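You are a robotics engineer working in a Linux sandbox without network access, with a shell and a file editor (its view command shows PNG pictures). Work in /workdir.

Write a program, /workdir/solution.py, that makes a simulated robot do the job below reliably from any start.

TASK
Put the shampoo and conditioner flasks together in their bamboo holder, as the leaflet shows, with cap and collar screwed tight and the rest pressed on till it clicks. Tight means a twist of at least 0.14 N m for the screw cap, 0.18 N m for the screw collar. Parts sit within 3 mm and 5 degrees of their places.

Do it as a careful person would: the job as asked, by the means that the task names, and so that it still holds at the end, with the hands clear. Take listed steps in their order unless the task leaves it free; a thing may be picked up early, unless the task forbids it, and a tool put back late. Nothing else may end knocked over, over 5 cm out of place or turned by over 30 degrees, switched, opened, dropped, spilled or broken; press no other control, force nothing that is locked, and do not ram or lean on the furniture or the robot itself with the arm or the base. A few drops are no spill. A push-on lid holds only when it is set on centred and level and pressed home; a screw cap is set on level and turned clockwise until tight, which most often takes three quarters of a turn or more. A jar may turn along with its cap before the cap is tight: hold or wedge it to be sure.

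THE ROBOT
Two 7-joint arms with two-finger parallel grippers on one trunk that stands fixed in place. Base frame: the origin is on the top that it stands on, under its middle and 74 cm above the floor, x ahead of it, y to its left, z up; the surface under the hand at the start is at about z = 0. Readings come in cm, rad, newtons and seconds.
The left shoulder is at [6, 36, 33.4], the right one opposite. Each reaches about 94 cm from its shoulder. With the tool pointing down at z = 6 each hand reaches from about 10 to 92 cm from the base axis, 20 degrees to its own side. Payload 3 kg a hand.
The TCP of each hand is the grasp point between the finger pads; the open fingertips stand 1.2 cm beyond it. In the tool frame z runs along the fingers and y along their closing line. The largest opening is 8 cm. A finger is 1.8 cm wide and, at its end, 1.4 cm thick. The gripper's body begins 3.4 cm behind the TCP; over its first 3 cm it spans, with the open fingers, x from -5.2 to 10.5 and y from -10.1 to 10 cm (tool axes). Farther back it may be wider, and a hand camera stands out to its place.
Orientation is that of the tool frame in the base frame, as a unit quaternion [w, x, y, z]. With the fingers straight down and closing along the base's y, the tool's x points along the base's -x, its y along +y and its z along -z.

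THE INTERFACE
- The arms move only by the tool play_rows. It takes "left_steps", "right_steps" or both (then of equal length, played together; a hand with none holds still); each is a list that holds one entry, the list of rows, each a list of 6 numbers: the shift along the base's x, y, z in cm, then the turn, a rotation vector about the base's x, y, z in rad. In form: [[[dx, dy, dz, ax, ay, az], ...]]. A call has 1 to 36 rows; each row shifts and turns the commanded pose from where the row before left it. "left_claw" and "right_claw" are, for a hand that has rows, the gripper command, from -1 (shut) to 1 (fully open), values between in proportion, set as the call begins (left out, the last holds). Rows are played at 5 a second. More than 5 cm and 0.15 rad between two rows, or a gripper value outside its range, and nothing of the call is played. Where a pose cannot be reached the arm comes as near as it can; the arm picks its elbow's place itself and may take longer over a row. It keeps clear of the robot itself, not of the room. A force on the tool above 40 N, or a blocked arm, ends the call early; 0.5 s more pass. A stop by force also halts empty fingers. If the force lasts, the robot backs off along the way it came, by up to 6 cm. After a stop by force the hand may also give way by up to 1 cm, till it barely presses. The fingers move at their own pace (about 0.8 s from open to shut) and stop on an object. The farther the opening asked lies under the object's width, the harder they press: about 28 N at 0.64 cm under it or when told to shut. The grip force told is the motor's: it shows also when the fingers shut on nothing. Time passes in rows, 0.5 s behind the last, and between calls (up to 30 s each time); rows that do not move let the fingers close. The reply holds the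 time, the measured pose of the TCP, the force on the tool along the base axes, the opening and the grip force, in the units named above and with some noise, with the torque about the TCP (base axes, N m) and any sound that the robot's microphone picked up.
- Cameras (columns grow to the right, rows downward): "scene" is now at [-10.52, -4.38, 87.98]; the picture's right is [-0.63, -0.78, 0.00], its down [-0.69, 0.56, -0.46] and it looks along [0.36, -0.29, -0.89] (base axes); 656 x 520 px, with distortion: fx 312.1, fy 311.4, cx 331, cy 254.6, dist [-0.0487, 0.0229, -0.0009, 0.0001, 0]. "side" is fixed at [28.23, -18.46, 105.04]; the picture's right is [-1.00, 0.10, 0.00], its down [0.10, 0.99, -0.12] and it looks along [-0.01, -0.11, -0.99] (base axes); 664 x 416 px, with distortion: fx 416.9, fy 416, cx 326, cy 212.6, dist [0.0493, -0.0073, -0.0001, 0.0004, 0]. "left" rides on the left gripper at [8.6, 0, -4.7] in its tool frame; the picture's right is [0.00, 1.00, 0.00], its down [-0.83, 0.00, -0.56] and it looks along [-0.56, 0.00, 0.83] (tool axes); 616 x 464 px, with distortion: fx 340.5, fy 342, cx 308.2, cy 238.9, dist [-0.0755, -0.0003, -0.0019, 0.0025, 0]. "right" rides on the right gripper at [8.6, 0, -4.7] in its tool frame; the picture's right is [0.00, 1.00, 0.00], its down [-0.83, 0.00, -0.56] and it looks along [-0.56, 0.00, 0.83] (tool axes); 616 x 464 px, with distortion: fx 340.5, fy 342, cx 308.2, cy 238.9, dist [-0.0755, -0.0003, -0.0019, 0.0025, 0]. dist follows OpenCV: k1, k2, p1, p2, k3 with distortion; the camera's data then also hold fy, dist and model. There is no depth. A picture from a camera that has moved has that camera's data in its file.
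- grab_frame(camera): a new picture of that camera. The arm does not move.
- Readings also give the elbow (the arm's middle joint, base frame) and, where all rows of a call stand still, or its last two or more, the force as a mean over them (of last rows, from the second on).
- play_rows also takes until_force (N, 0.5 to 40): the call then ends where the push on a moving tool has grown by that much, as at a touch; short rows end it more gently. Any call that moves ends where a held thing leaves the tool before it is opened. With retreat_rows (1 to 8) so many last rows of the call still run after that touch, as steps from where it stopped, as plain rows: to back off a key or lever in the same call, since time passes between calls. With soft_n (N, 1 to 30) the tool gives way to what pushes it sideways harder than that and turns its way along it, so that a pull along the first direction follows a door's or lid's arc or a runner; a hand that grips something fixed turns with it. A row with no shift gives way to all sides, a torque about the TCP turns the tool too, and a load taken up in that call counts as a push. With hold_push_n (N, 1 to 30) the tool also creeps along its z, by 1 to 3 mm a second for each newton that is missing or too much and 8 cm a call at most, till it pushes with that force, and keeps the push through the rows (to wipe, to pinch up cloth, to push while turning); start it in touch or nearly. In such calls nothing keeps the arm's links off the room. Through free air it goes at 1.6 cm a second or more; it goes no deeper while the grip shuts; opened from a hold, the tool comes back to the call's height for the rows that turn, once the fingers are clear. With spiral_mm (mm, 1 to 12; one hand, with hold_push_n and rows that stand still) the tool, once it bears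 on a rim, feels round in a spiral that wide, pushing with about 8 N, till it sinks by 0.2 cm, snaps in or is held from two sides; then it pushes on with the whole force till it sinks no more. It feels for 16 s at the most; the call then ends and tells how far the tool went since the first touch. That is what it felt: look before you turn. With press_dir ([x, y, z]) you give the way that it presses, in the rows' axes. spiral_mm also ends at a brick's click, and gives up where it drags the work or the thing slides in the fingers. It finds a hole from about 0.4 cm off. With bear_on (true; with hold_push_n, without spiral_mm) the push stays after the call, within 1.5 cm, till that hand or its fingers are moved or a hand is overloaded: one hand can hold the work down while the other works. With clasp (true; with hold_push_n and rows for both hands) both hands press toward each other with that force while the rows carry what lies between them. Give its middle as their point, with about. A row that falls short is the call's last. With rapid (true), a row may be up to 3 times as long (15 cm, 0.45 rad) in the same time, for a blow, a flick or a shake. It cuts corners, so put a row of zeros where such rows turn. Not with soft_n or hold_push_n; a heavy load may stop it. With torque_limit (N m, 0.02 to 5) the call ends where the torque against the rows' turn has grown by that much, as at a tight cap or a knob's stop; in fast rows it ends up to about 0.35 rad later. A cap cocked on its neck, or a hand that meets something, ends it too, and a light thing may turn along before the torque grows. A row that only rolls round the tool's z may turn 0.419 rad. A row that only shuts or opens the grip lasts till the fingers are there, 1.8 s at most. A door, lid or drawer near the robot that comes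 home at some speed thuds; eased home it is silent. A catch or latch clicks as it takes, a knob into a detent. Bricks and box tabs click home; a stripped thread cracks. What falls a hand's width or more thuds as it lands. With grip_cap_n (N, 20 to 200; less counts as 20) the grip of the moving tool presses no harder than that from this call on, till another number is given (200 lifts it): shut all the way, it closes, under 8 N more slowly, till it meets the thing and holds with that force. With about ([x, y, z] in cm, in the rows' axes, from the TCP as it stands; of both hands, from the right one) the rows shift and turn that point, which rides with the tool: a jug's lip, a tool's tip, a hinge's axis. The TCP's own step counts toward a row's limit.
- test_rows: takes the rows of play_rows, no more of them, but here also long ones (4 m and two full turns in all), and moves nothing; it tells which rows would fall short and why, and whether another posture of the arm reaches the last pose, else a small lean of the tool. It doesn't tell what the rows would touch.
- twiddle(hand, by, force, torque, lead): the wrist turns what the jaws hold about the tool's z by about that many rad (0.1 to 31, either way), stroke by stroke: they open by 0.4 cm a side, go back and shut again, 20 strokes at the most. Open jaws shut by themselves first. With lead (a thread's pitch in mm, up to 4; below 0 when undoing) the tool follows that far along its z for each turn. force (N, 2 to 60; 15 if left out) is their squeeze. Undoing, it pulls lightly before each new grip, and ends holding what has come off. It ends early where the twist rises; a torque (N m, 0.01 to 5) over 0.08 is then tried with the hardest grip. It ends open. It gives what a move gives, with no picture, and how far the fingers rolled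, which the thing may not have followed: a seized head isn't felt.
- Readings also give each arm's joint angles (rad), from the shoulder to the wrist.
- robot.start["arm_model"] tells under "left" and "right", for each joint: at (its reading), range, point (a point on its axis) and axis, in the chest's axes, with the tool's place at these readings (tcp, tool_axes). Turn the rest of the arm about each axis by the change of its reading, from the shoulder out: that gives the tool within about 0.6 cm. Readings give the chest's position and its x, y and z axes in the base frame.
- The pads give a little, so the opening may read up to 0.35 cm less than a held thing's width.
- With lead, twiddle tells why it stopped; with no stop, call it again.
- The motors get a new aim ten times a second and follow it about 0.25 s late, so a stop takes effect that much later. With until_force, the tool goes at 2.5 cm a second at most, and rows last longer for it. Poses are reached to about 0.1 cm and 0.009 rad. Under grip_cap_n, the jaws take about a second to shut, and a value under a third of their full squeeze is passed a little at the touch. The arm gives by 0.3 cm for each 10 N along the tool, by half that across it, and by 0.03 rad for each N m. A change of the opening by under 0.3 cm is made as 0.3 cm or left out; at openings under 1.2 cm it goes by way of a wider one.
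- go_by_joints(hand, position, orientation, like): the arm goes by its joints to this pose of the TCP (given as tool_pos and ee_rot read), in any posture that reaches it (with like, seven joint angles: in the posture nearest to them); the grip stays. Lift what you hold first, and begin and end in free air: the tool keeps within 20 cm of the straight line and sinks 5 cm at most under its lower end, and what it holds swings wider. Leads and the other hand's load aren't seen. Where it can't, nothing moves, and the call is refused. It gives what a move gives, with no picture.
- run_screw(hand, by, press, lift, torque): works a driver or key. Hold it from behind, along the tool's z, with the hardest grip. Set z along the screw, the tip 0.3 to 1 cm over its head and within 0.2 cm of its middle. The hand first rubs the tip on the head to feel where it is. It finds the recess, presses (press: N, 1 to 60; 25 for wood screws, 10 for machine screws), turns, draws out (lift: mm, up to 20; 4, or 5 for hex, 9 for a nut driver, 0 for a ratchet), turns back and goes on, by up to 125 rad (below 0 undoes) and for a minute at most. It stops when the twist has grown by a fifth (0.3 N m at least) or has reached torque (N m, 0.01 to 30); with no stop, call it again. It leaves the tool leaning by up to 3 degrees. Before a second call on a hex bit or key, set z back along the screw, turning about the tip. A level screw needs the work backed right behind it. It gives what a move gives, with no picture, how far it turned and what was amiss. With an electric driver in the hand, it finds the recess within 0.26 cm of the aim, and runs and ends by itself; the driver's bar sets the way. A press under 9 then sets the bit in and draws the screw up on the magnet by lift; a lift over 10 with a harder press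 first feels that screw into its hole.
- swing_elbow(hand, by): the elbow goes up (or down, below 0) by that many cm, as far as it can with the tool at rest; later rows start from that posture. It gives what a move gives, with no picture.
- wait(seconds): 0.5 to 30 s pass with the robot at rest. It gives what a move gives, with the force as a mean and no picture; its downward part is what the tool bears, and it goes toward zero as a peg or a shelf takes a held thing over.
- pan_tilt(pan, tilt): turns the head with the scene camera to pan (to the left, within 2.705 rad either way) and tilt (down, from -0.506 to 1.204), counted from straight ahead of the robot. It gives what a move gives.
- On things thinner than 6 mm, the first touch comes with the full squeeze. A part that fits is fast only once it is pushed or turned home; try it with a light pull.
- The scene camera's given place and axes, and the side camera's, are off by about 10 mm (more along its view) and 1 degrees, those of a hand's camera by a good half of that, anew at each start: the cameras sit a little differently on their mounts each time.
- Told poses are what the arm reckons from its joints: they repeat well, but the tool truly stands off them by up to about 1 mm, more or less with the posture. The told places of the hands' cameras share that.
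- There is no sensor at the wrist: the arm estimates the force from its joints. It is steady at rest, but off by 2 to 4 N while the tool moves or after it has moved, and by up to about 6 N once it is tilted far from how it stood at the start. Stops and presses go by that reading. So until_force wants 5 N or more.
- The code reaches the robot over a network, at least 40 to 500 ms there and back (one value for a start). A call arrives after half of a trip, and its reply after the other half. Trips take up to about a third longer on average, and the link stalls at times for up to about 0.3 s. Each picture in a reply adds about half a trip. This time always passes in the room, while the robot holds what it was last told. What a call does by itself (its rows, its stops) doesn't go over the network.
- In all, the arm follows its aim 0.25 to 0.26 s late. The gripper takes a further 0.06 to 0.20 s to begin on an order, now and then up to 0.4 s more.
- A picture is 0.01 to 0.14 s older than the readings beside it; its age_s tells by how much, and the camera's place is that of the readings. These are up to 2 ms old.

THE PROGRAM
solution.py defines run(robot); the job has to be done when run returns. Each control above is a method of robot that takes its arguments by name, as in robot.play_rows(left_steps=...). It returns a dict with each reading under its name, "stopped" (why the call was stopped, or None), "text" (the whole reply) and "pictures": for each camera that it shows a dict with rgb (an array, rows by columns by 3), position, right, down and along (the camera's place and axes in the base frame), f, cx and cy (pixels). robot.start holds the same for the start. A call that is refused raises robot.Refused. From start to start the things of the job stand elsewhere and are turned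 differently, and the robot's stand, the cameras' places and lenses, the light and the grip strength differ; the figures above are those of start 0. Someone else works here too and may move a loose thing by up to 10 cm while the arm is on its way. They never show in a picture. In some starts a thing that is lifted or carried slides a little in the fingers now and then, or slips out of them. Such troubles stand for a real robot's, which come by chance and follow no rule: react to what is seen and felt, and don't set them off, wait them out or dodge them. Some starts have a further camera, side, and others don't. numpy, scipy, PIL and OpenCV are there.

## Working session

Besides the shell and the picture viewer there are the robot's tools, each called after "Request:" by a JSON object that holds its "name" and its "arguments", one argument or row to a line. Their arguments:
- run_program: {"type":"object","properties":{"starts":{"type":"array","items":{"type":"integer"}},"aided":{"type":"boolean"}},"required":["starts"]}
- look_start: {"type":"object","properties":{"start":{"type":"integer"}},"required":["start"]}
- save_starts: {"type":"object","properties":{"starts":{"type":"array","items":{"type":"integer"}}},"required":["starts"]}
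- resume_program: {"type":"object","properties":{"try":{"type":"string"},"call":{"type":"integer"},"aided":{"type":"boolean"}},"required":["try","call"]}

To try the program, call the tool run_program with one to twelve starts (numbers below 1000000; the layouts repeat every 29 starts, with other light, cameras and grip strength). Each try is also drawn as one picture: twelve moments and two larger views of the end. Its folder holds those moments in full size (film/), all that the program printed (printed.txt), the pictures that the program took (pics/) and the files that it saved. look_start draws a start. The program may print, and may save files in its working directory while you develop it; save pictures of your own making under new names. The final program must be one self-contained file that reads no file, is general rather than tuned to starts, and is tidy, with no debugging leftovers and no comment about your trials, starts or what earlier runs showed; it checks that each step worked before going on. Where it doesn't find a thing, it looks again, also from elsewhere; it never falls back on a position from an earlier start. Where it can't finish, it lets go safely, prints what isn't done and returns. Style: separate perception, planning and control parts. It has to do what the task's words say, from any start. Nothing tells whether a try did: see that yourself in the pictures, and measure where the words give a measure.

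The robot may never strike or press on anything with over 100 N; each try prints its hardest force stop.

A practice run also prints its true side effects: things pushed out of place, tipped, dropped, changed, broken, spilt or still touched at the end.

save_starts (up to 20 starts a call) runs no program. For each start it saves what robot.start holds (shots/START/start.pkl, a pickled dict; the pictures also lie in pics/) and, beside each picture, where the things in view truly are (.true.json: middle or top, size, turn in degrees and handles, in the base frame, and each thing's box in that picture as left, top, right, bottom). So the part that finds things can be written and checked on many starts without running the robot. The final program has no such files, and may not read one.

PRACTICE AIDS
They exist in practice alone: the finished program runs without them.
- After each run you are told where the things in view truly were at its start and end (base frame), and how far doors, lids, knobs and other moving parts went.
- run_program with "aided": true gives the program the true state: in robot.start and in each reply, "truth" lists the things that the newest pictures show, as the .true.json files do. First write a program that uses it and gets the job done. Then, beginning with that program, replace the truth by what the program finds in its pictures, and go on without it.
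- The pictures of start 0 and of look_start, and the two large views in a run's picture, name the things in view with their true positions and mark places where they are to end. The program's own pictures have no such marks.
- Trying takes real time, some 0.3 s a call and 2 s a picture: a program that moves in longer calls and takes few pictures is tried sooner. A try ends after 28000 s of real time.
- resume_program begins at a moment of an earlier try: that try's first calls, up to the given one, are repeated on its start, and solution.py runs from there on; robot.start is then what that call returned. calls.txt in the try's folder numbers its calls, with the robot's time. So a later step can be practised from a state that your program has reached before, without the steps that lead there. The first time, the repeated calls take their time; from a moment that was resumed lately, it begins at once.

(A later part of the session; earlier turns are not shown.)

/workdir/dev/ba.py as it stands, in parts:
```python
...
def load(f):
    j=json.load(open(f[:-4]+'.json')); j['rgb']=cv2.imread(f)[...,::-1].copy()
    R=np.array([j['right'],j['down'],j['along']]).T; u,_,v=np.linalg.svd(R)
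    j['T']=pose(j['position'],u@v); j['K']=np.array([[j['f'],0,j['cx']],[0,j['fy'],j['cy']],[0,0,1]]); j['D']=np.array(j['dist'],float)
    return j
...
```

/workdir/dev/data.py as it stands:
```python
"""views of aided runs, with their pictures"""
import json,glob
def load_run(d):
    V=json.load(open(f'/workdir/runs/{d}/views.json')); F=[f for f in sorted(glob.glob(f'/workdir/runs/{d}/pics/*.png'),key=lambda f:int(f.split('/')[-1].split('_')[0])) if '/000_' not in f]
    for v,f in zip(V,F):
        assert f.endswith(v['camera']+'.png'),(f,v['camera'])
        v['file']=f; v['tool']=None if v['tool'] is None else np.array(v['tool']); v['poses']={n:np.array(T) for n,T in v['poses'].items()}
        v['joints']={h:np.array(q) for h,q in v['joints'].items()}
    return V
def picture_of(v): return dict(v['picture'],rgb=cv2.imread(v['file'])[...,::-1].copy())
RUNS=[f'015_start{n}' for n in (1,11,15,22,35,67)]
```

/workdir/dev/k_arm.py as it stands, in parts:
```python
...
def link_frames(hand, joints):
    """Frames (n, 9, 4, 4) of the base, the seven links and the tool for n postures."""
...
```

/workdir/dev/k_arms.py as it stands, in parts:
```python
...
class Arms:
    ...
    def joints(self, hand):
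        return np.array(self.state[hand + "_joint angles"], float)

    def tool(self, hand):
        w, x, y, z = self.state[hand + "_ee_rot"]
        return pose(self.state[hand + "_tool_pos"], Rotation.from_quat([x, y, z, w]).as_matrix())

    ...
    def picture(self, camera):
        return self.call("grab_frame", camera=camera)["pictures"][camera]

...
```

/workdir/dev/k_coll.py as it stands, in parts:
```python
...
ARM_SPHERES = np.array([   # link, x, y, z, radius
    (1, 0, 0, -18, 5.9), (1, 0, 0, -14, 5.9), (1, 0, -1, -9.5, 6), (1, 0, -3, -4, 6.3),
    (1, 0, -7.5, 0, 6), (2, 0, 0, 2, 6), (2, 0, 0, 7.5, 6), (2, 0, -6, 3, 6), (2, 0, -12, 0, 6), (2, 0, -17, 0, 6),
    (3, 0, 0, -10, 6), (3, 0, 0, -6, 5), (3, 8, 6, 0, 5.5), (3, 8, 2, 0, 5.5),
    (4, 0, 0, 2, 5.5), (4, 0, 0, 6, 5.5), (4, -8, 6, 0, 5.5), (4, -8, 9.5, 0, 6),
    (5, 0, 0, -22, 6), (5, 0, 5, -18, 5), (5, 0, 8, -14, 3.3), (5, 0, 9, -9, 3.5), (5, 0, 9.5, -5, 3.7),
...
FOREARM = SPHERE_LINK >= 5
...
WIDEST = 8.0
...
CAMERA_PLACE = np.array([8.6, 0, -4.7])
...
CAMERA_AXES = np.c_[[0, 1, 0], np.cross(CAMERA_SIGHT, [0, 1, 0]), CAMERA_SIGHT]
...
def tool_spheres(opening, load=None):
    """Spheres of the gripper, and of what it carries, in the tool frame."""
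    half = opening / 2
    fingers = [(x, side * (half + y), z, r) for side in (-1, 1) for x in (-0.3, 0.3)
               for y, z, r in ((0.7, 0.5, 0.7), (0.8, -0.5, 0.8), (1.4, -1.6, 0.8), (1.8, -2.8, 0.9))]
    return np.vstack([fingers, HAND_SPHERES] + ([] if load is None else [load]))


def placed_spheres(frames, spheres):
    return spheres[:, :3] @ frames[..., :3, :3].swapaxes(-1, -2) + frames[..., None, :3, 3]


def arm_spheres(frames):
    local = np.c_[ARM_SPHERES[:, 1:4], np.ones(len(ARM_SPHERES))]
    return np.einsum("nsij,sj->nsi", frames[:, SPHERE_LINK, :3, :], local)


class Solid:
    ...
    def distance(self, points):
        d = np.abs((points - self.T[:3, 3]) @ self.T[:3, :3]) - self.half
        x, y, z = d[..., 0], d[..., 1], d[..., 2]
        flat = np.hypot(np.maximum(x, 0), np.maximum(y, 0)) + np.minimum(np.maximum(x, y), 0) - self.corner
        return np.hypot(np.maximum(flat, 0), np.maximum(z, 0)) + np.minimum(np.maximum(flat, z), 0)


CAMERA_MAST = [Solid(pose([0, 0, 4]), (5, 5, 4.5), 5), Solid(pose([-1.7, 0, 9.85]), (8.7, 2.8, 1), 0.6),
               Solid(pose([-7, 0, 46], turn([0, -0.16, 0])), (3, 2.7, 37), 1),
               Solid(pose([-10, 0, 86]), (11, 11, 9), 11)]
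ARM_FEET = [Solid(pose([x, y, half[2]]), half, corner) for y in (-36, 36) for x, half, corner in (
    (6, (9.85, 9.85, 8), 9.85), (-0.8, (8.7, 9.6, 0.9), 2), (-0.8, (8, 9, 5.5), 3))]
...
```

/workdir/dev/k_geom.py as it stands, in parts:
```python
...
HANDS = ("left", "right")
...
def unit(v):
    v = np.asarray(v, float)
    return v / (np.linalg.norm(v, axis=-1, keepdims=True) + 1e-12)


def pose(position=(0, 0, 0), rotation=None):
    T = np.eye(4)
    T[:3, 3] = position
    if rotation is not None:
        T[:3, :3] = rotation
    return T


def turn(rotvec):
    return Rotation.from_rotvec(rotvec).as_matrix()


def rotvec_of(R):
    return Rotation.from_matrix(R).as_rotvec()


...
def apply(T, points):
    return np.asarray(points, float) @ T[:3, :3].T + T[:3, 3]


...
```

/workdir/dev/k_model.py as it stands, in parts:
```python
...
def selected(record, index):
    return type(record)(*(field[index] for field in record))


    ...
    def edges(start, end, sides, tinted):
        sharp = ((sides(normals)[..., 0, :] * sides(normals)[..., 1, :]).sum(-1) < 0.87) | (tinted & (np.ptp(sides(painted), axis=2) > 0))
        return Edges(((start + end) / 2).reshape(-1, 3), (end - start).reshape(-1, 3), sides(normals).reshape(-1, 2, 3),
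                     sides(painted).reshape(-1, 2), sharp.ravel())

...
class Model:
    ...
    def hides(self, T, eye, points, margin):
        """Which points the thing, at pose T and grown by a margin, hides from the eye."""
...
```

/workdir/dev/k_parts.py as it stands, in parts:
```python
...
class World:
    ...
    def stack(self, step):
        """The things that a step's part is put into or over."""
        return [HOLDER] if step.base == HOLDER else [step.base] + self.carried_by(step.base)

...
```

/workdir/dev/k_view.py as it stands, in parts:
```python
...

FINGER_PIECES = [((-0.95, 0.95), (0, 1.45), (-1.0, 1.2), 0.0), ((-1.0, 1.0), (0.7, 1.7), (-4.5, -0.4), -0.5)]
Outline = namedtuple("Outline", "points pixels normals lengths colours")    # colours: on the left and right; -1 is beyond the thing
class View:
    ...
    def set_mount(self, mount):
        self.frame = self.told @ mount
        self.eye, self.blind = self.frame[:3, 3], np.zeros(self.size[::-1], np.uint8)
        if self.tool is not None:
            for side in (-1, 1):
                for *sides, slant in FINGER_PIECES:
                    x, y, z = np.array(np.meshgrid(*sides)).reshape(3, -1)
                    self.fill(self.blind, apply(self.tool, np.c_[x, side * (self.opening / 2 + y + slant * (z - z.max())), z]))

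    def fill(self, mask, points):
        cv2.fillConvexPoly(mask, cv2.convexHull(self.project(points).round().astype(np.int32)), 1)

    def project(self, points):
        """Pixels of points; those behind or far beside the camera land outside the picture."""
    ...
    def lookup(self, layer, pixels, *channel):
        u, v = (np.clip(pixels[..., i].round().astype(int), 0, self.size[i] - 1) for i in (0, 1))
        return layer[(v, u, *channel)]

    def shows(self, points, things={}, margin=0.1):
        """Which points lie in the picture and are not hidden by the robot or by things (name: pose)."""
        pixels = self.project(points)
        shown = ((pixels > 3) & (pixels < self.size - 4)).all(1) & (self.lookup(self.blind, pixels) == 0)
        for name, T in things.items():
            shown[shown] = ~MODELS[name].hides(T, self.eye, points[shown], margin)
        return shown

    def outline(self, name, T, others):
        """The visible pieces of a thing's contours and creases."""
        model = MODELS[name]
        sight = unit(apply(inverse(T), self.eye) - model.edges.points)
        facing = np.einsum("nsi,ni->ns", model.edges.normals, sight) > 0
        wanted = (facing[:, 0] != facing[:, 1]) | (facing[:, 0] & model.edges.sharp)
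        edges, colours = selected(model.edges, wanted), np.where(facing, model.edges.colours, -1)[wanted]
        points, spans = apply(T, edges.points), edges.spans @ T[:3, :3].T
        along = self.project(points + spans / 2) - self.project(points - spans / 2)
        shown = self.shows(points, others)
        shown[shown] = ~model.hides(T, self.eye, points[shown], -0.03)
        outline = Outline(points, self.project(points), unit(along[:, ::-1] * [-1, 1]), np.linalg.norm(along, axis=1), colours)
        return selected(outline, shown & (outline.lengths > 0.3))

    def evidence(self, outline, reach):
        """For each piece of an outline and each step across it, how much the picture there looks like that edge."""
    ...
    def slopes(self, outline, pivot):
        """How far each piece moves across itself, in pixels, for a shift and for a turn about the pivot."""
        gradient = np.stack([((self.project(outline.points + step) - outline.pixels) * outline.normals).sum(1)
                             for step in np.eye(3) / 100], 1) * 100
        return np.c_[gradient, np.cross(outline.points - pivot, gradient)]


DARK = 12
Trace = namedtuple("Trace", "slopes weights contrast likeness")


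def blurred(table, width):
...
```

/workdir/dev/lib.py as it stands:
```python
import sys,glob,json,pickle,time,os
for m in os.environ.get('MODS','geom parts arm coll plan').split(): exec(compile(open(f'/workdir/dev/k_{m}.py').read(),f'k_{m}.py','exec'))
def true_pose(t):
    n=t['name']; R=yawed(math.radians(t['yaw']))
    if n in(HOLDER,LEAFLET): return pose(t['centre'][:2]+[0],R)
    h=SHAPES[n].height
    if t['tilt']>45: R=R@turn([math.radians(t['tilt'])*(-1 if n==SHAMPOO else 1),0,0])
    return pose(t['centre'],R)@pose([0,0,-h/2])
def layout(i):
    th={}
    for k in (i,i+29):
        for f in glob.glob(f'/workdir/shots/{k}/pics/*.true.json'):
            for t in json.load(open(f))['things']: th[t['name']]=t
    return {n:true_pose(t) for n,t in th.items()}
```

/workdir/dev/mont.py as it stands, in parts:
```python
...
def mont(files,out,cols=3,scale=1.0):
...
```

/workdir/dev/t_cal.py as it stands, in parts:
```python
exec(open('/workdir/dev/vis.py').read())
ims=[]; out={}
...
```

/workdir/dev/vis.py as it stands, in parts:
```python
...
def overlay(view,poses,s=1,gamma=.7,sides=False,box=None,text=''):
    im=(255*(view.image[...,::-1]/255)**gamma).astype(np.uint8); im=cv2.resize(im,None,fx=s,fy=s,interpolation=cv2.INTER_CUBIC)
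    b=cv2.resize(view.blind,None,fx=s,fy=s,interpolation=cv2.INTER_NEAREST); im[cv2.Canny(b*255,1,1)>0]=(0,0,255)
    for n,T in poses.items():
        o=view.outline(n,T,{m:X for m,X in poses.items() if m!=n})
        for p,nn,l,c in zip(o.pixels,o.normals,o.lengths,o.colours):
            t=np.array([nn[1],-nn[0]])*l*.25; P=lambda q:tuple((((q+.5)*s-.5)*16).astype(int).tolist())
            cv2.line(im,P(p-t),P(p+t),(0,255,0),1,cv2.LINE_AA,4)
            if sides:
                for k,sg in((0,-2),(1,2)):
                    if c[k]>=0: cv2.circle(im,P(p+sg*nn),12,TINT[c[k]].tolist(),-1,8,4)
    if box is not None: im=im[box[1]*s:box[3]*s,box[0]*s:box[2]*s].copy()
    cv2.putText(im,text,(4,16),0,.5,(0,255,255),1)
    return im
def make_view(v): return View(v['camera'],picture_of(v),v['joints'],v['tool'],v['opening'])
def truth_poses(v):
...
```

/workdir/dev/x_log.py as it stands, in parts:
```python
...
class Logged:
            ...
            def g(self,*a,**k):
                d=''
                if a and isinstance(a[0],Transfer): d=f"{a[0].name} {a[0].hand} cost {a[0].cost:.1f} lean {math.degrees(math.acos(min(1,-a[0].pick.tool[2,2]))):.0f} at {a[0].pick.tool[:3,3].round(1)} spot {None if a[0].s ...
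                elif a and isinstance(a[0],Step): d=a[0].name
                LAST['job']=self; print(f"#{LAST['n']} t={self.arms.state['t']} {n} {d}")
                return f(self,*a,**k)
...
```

View /tmp/m1.png

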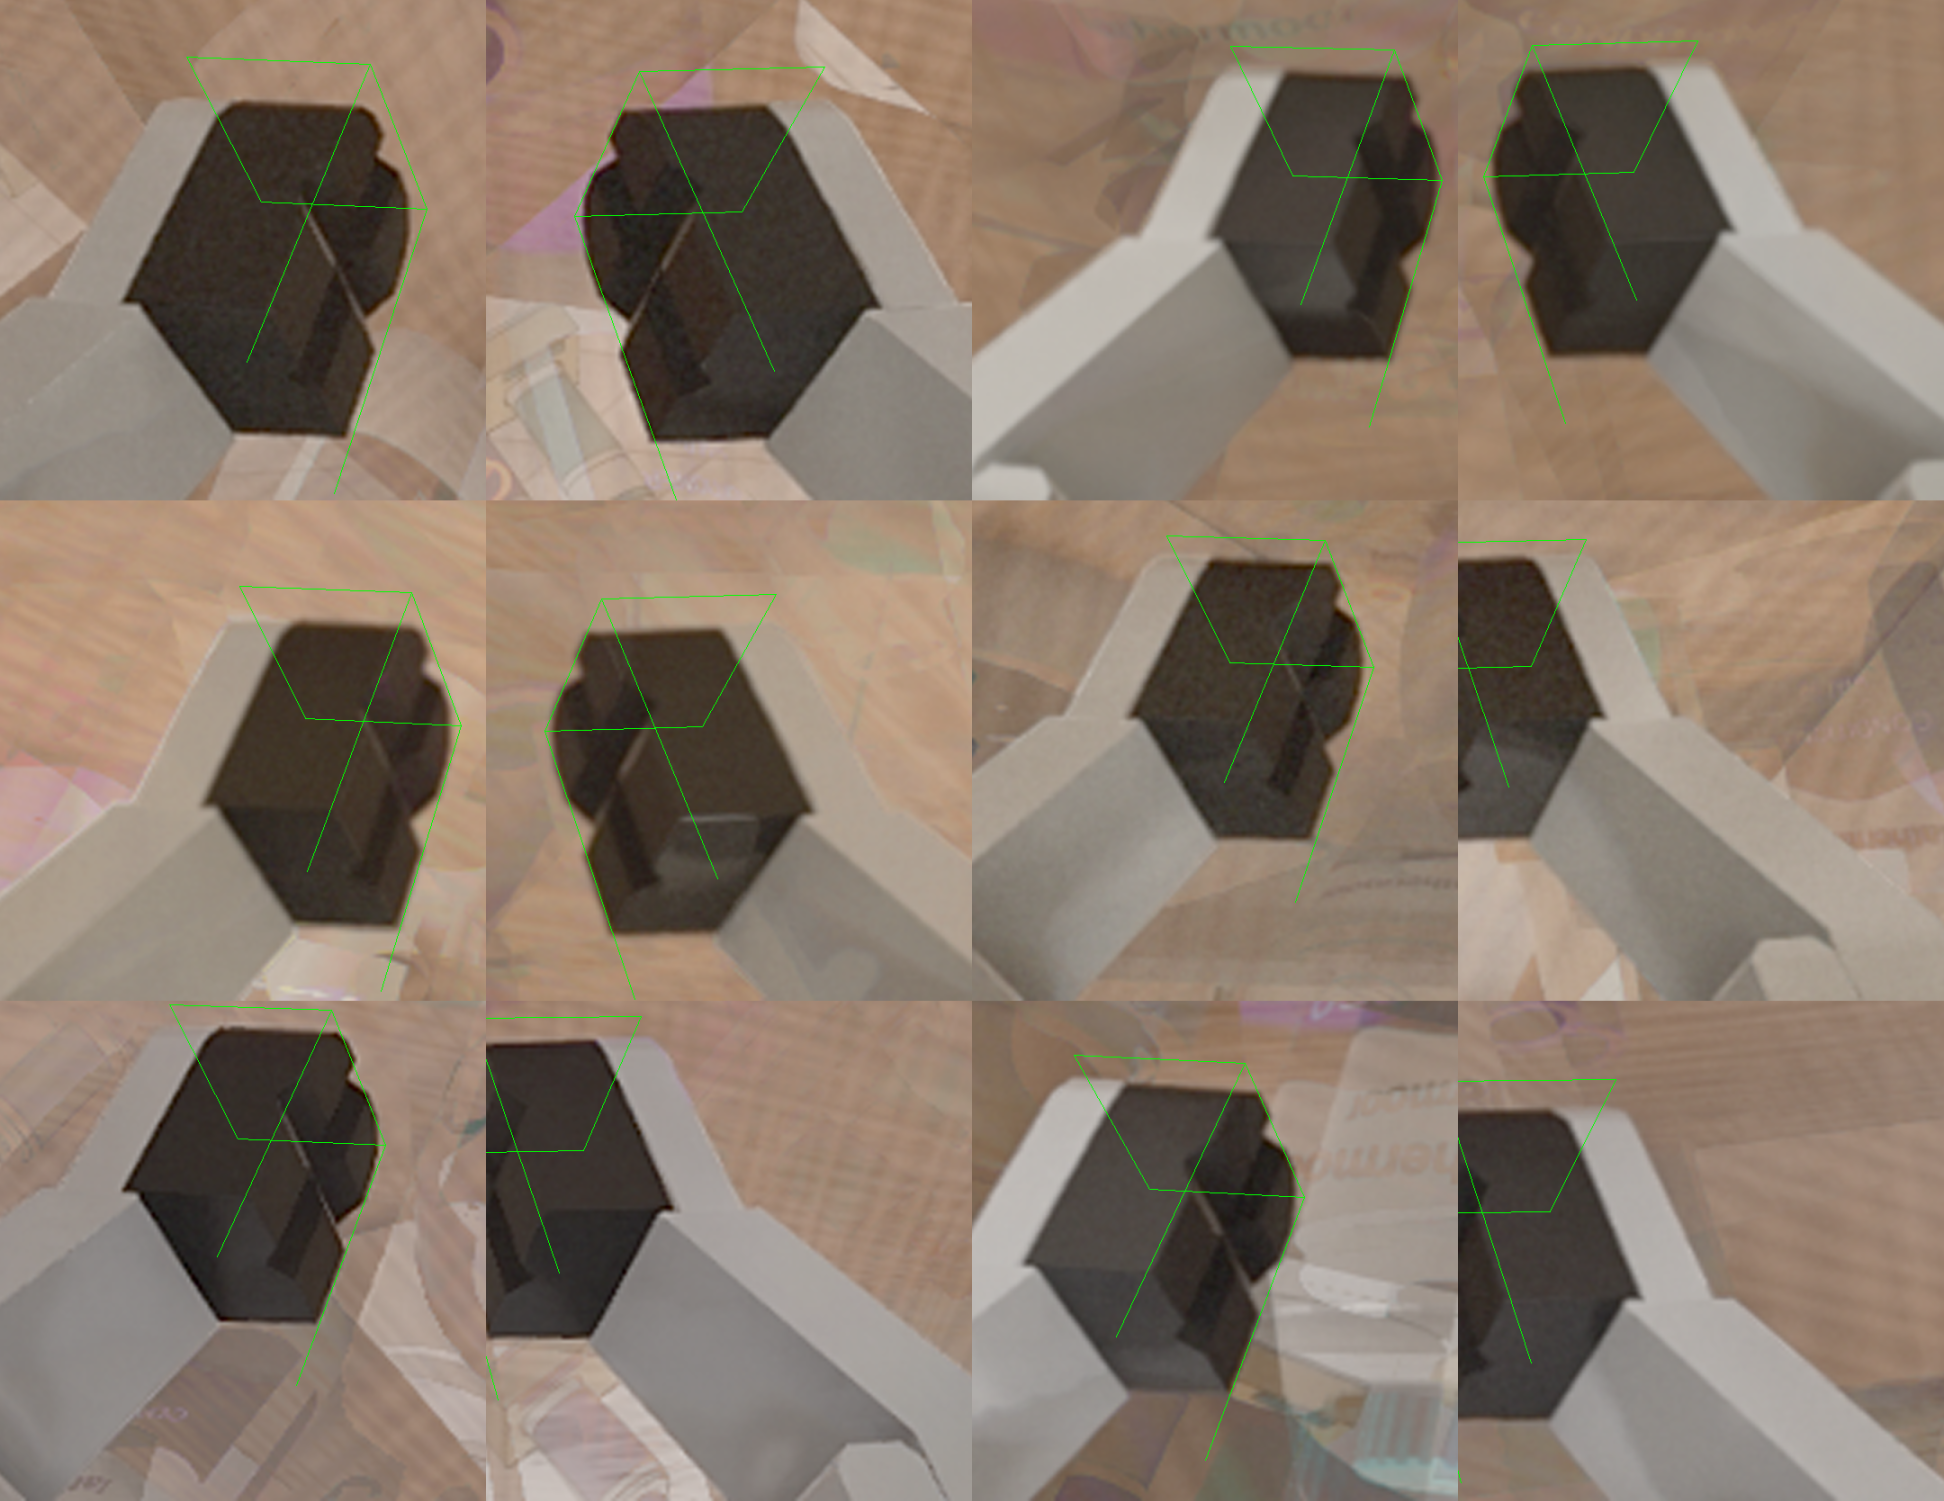

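```bash
cd /workdir; python3 - <<'E'
s=open('dev/k_view.py').read()
a=s.index('FINGER_PIECES'); b=s.index('    def fill(self')
s=s[:a]+'''DARK = 12           # pixel values under this are mostly grain
COARSE = 4          # pixels to a cell of the robot's depth map
FINGER_PIECES = [((-0.95, 0.95), (0, 1.65), (-0.9, 1.15), 0.0), ((-1.0, 1.0), (0.7, 1.75), (-4.5, -0.5), -0.5)]    # x, y, z, slant
PAD_EDGES = np.array([[(0.88, 0.3, 1.0), (0.88, 1.0, 1.0)], [(0.88, 1.15, 0.7), (0.88, 1.15, -0.6)],
                      [(-0.88, 0.9, -0.75), (-0.88, 0.3, -0.75)]])

Outline = namedtuple("Outline", "points pixels normals lengths colours")    # colours: left and right; -1 is the background


class View:
    """A picture, with where its camera stood and what the robot hides in it."""

    def __init__(self, camera, picture, joints, tool, opening, mount=np.eye(4)):
        self.camera, self.tool, self.opening = camera, tool, opening
        self.lens = np.array([[picture["f"], 0, picture["cx"]], [0, picture.get("fy", picture["f"]), picture["cy"]], [0, 0, 1]])
        self.distortion = np.array(picture.get("dist", np.zeros(5)), float)
        axes = turn(rotvec_of(np.c_[picture["right"], picture["down"], picture["along"]]))
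        self.told = pose(picture["position"] if tool is None else tool[:3, 3] + axes @ CAMERA_AXES.T @ CAMERA_PLACE, axes)
        self.image = cv2.GaussianBlur(picture["rgb"].astype(np.float32), (0, 0), 0.7)
        self.size = np.array(self.image.shape[1::-1])
        self.odds = None
        self.set_mount(mount)
        self.robot_depth = self.depth_of_robot(joints)

    def set_mount(self, mount):
        self.frame = self.told @ mount
        self.eye, self.fingers = self.frame[:3, 3], np.zeros(self.size[::-1], np.uint8)
        for side in () if self.tool is None else (-1, 1):
            for *sides, slant in FINGER_PIECES:
                x, y, z = np.array(np.meshgrid(*sides)).reshape(3, -1)
                self.fill(self.fingers, apply(self.tool, np.c_[x, side * (self.opening / 2 + y + slant * (z - z.max())), z]))

    def depth_of_robot(self, joints):
        cells = np.stack(np.meshgrid(*(np.arange(COARSE // 2, n + COARSE // 2, COARSE) for n in self.size)), -1)
        rays = self.rays(cells)
        depth = np.full(len(rays), np.inf)
        for hand in HANDS:
            frames = link_frames(hand, joints[hand])
            spheres = np.c_[arm_spheres(frames)[0], ARM_SPHERES[:, 4]]
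            gripper = np.c_[placed_spheres(frames[0, 8], tool_spheres(WIDEST)), tool_spheres(WIDEST)[:, 3]]
            for *centre, radius in spheres[~FOREARM] if hand == self.camera else np.vstack([spheres, gripper]):
                along = rays @ (centre - self.eye)
                chord = radius ** 2 + along ** 2 - ((centre - self.eye) ** 2).sum()
                hit = (chord > 0) & (along > 0)
                depth[hit] = np.minimum(depth[hit], along[hit] - np.sqrt(chord[hit]))
        for solid in CAMERA_MAST + ARM_FEET:
            along, going = np.zeros(len(rays)), np.arange(len(rays))
            for _ in range(24):
                gap = solid.distance(self.eye + along[going, None] * rays[going])
                along[going] += gap
                depth[going[gap < 0.1]] = np.minimum(depth, along)[going[gap < 0.1]]
                going = going[(gap >= 0.1) & (along[going] < 150)]
        return cv2.resize(depth.reshape(cells.shape[:2]), None, fx=COARSE, fy=COARSE, interpolation=cv2.INTER_NEAREST)

'''+s[b:]
s=s.replace("self.blind","self.fingers").replace("\n\nDARK = 12\nTrace","\n\nTrace")
s=s.replace("""(self.lookup(self.fingers, pixels) == 0)
        for name""","""(self.lookup(self.fingers, pixels) == 0)
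        shown &= self.lookup(self.robot_depth, pixels) > np.linalg.norm(points - self.eye, axis=1) - 2
        for name""")
s=s.replace("""        points, spans = apply(T, edges.points), edges.spans @ T[:3, :3].T
        along = self.project(points + spans / 2) - self.project(points - spans / 2)
        shown = self.shows(points, others)
        shown[shown] = ~model.hides(T, self.eye, points[shown], -0.03)
        outline = Outline(points, self.project(points), unit(along[:, ::-1] * [-1, 1]), np.linalg.norm(along, axis=1), colours)
        return selected(outline, shown & (outline.lengths > 0.3))
""","""        outline = self.pieces(apply(T, edges.points), edges.spans @ T[:3, :3].T, colours)
        shown = self.shows(outline.points, others) & (outline.lengths > 0.3)
        shown[shown] = ~model.hides(T, self.eye, outline.points[shown], -0.03)
        return selected(outline, shown)

    def pad_outline(self):
        ends = np.concatenate([(PAD_EDGES + [0, self.opening / 2, 0]) * [1, side, 1] for side in (-1, 1)])
        marks = apply(self.tool, np.linspace(ends[:, 0], ends[:, 1], 7))
        points, spans = (marks[1:] + marks[:-1]).reshape(-1, 3) / 2, np.diff(marks, axis=0).reshape(-1, 3)
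        return self.pieces(points, spans, np.full((len(points), 2), -1))

    def pieces(self, points, spans, colours):
        along = self.project(points + spans / 2) - self.project(points - spans / 2)
        return Outline(points, self.project(points), unit(along[:, ::-1] * [-1, 1]), np.linalg.norm(along, axis=1), colours)
""")
s=s.replace("        return contrast, likeness * (self.lookup(self.fingers, pixels[:, 2:-2]) == 0)","        own = (outline.colours >= 0).any(1)[:, None]\n        return contrast, likeness * ~(own & (self.lookup(self.fingers, pixels[:, 2:-2]) > 0))")
open('dev/k_view.py','w').write(s)
s=open('dev/vis.py').read().replace('view.blind','view.fingers').replace("def make_view(v): return View(v['camera'],picture_of(v),v['joints'],v['tool'],v['opening'])","def make_view(v,M=np.eye(4)): return View(v['camera'],picture_of(v),v['joints'],v['tool'],v['opening'],M)")
open('dev/vis.py','w').write(s)
E
cat > dev/t_pad.py <<'E'
exec(open('/workdir/dev/vis.py').read())
M=pickle.load(open('/tmp/mounts.pkl','rb')); R=[]
for (d,h),m in M.items():
    W=[v for v in load_run(d) if v['camera']==h and v['opening']>7.9 and not v['held']][:4]; O=[]
    for v in W:
        t=time.time(); w=make_view(v,m); t=time.time()-t; o=w.pad_outline(); c,l=w.evidence(o,7); c=c.reshape(6,6,-1).mean(0); k=c[:,1:-1].argmax(1)+1; r=np.arange(6)
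        off=k-7+(c[r,k+1]-c[r,k-1])/(2*(2*c[r,k]-c[r,k+1]-c[r,k-1])); g=(w.slopes(o,w.eye)[:,:3]@w.tool[:3,:3]).reshape(6,6,3).mean(0)
        O.append(off/g[r,[2,1,2]*2]*[1,-1,1,1,1,1])
    R.append(np.median(O,0)); print(d,h,R[-1],round(t,2))
print(np.mean(R,0),np.std(R,0))
w.image[w.robot_depth[:w.size[1],:w.size[0]]<1e3]*=[1,.5,1]; w2=make_view(load_run(RUNS[0])[1]); w2.image[w2.robot_depth[:w2.size[1],:w2.size[0]]<1e3]*=[1,.5,1]
w3=make_view(load_run(RUNS[0])[22],M[RUNS[0],'left']); w3.image[w3.robot_depth[:w3.size[1],:w3.size[0]]<1e3]*=[1,.5,1]
mont([overlay(w,{}),overlay(w2,{}),overlay(w3,{})],'/tmp/m1.png',3,1)
E
python3 dev/t_pad.py
```

```text
015_start1 left [-0.175 -0.287  0.092 -0.09   0.136  0.149] 0.07
015_start1 right [-0.031  0.123  0.138 -0.022 -0.261  0.141] 0.06
015_start11 left [-0.094 -0.053  0.183 -0.076  0.254  0.155] 0.06
015_start11 right [-0.024 -0.202  0.136  0.04  -0.243  0.153] 0.06
015_start15 left [-0.002 -0.207  0.15  -0.038 -0.164  0.09 ] 0.07
015_start15 right [-0.038 -0.131  0.13  -0.061 -0.002  0.203] 0.07
015_start22 right [-0.078 -0.194  0.175 -0.04  -0.203  0.017] 0.06
015_start22 left [-0.025  0.06   0.123 -0.032 -0.137  0.061] 0.06
015_start35 left [-0.054  0.187  0.125 -0.061 -0.137  0.099] 0.06
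015_start35 right [ 0.052 -0.137 -0.008  0.042 -0.175  0.048] 0.06
015_start67 left [ 0.001  0.189  0.024 -0.101 -0.08   0.103] 0.06
[-0.042 -0.059  0.115 -0.04  -0.092  0.111] [0.056 0.163 0.056 0.045 0.154 0.053]
```

View /tmp/m1.png

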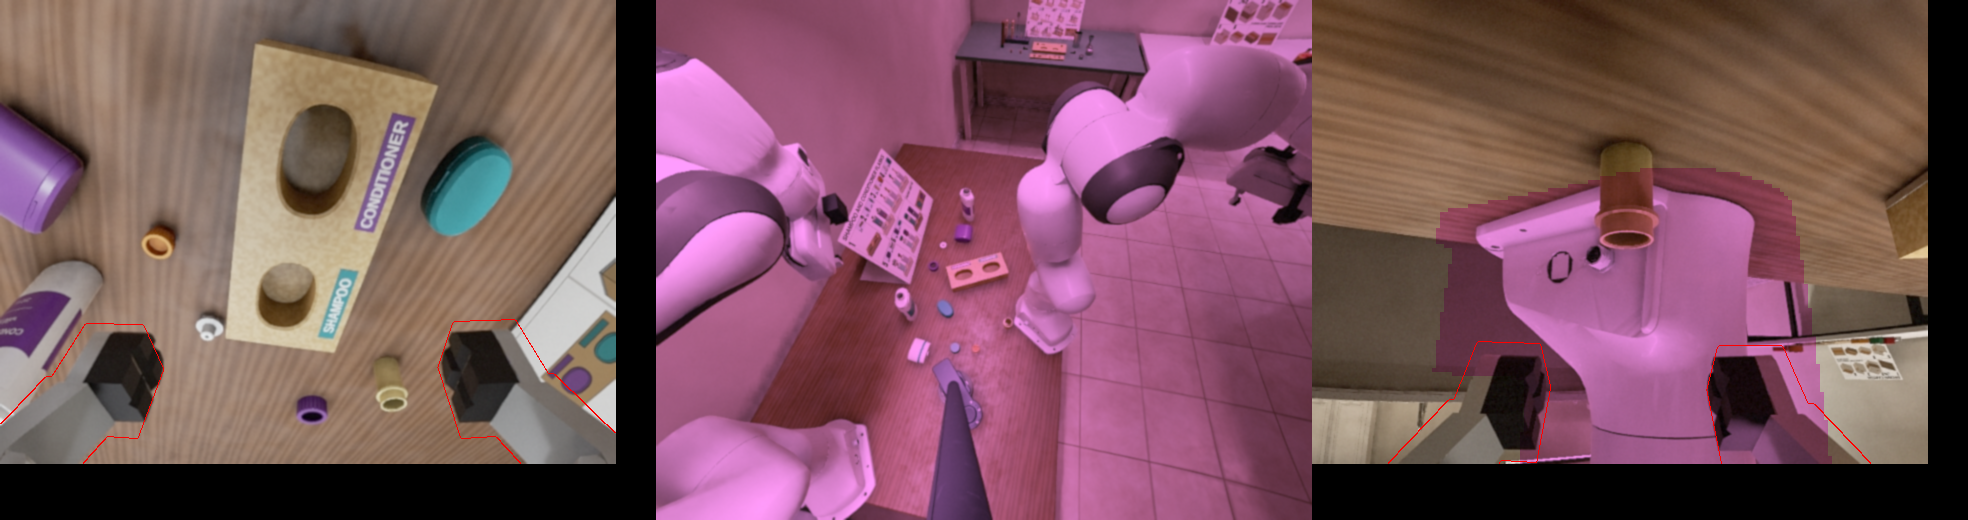

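```bash
cd /workdir; python3 - <<'E'
s=open('dev/k_view.py').read()
s=s.replace("        for solid in CAMERA_MAST + ARM_FEET:\n            along, going","        for solid in CAMERA_MAST[:-1] + ARM_FEET:\n            along, going")
s=s.replace("""[[(0.88, 0.3, 1.0), (0.88, 1.0, 1.0)], [(0.88, 1.15, 0.7), (0.88, 1.15, -0.6)],
                      [(-0.88, 0.9, -0.75), (-0.88, 0.3, -0.75)]]""","""[[(0.88, 0.3, 0.96), (0.88, 1.1, 0.96)], [(0.88, 1.1, 0.7), (0.88, 1.1, 0.0)], [(0.88, 1.1, 0.1), (0.88, 1.1, -0.6)],
                      [(-0.88, 0.9, -0.64), (-0.88, 0.3, -0.64)]]""")
open('dev/k_view.py','w').write(s)
E
cat > dev/t_pad.py <<'E'
exec(open('/workdir/dev/vis.py').read())
M=pickle.load(open('/tmp/mounts.pkl','rb')); R=[]; ims=[]; n=len(PAD_EDGES)
for (d,h),m in M.items():
    W=[v for v in load_run(d) if v['camera']==h and v['opening']>7.9 and not v['held']][:4]; O=[]
    for v in W:
        w=make_view(v,m); o=w.pad_outline(); c,l=w.evidence(o,7); c=c.reshape(6,2*n,-1).mean(0); k=c[:,1:-1].argmax(1)+1; r=np.arange(2*n)
        off=k-7+(c[r,k+1]-c[r,k-1])/(2*(2*c[r,k]-c[r,k+1]-c[r,k-1])); g=(w.slopes(o,w.eye)[:,:3]@w.tool[:3,:3]).reshape(6,2*n,3).mean(0)
        ax=np.array([1 if abs(a[2]-b[2])>.1 else 2 for a,b in PAD_EDGES]*2)
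        O.append(off/g[r,ax]*np.where((ax==1)&(r<n),-1,1))
    R.append(np.median(O,0)); print(d,h,R[-1])
    im=overlay(w,{},4,.5)
    for p in o.pixels: cv2.circle(im,tuple(((p+.5)*4).astype(int).tolist()),2,(0,255,0),-1)
    ims.append(np.hstack([im[1280:,240:800],im[1280:,1650:2250]]))
print(np.mean(R,0),np.std(R,0)); mont(ims[:4],'/tmp/m1.png',2,.8)
E
python3 dev/t_pad.py
```

```text
015_start1 left [-0.132 -0.147 -0.147 -0.019 -0.048 -0.129 -0.103  0.042]
015_start1 right [ 0.01  -0.27  -0.506  0.138  0.017 -0.175 -0.168  0.145]
015_start11 left [-0.054 -0.215 -0.225  0.069 -0.036 -0.118 -0.136  0.083]
015_start11 right [ 0.019 -0.158 -0.151  0.131  0.08  -0.186 -0.182  0.172]
015_start15 left [ 0.036 -0.162 -0.156  0.121  0.004 -0.116 -0.113  0.095]
015_start15 right [ 0.004 -0.199 -0.195  0.105 -0.02  -0.213 -0.254  0.08 ]
015_start22 right [-0.035 -0.167 -0.167  0.066  0.001 -0.153 -0.146  0.089]
015_start22 left [ 0.021 -0.302  0.122  0.123  0.008 -0.195 -0.195  0.119]
015_start35 left [-0.007  0.137  0.141  0.103 -0.023 -0.195 -0.197  0.098]
015_start35 right [ 0.095 -0.19  -0.189  0.218  0.083 -0.127 -0.12   0.164]
015_start67 left [ 0.041  0.215  0.134  0.151 -0.06  -0.166 -0.162  0.09 ]
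[-0.    -0.133 -0.122  0.11   0.    -0.161 -0.161  0.107] [0.056 0.153 0.183 0.057 0.044 0.033 0.042 0.038]
```

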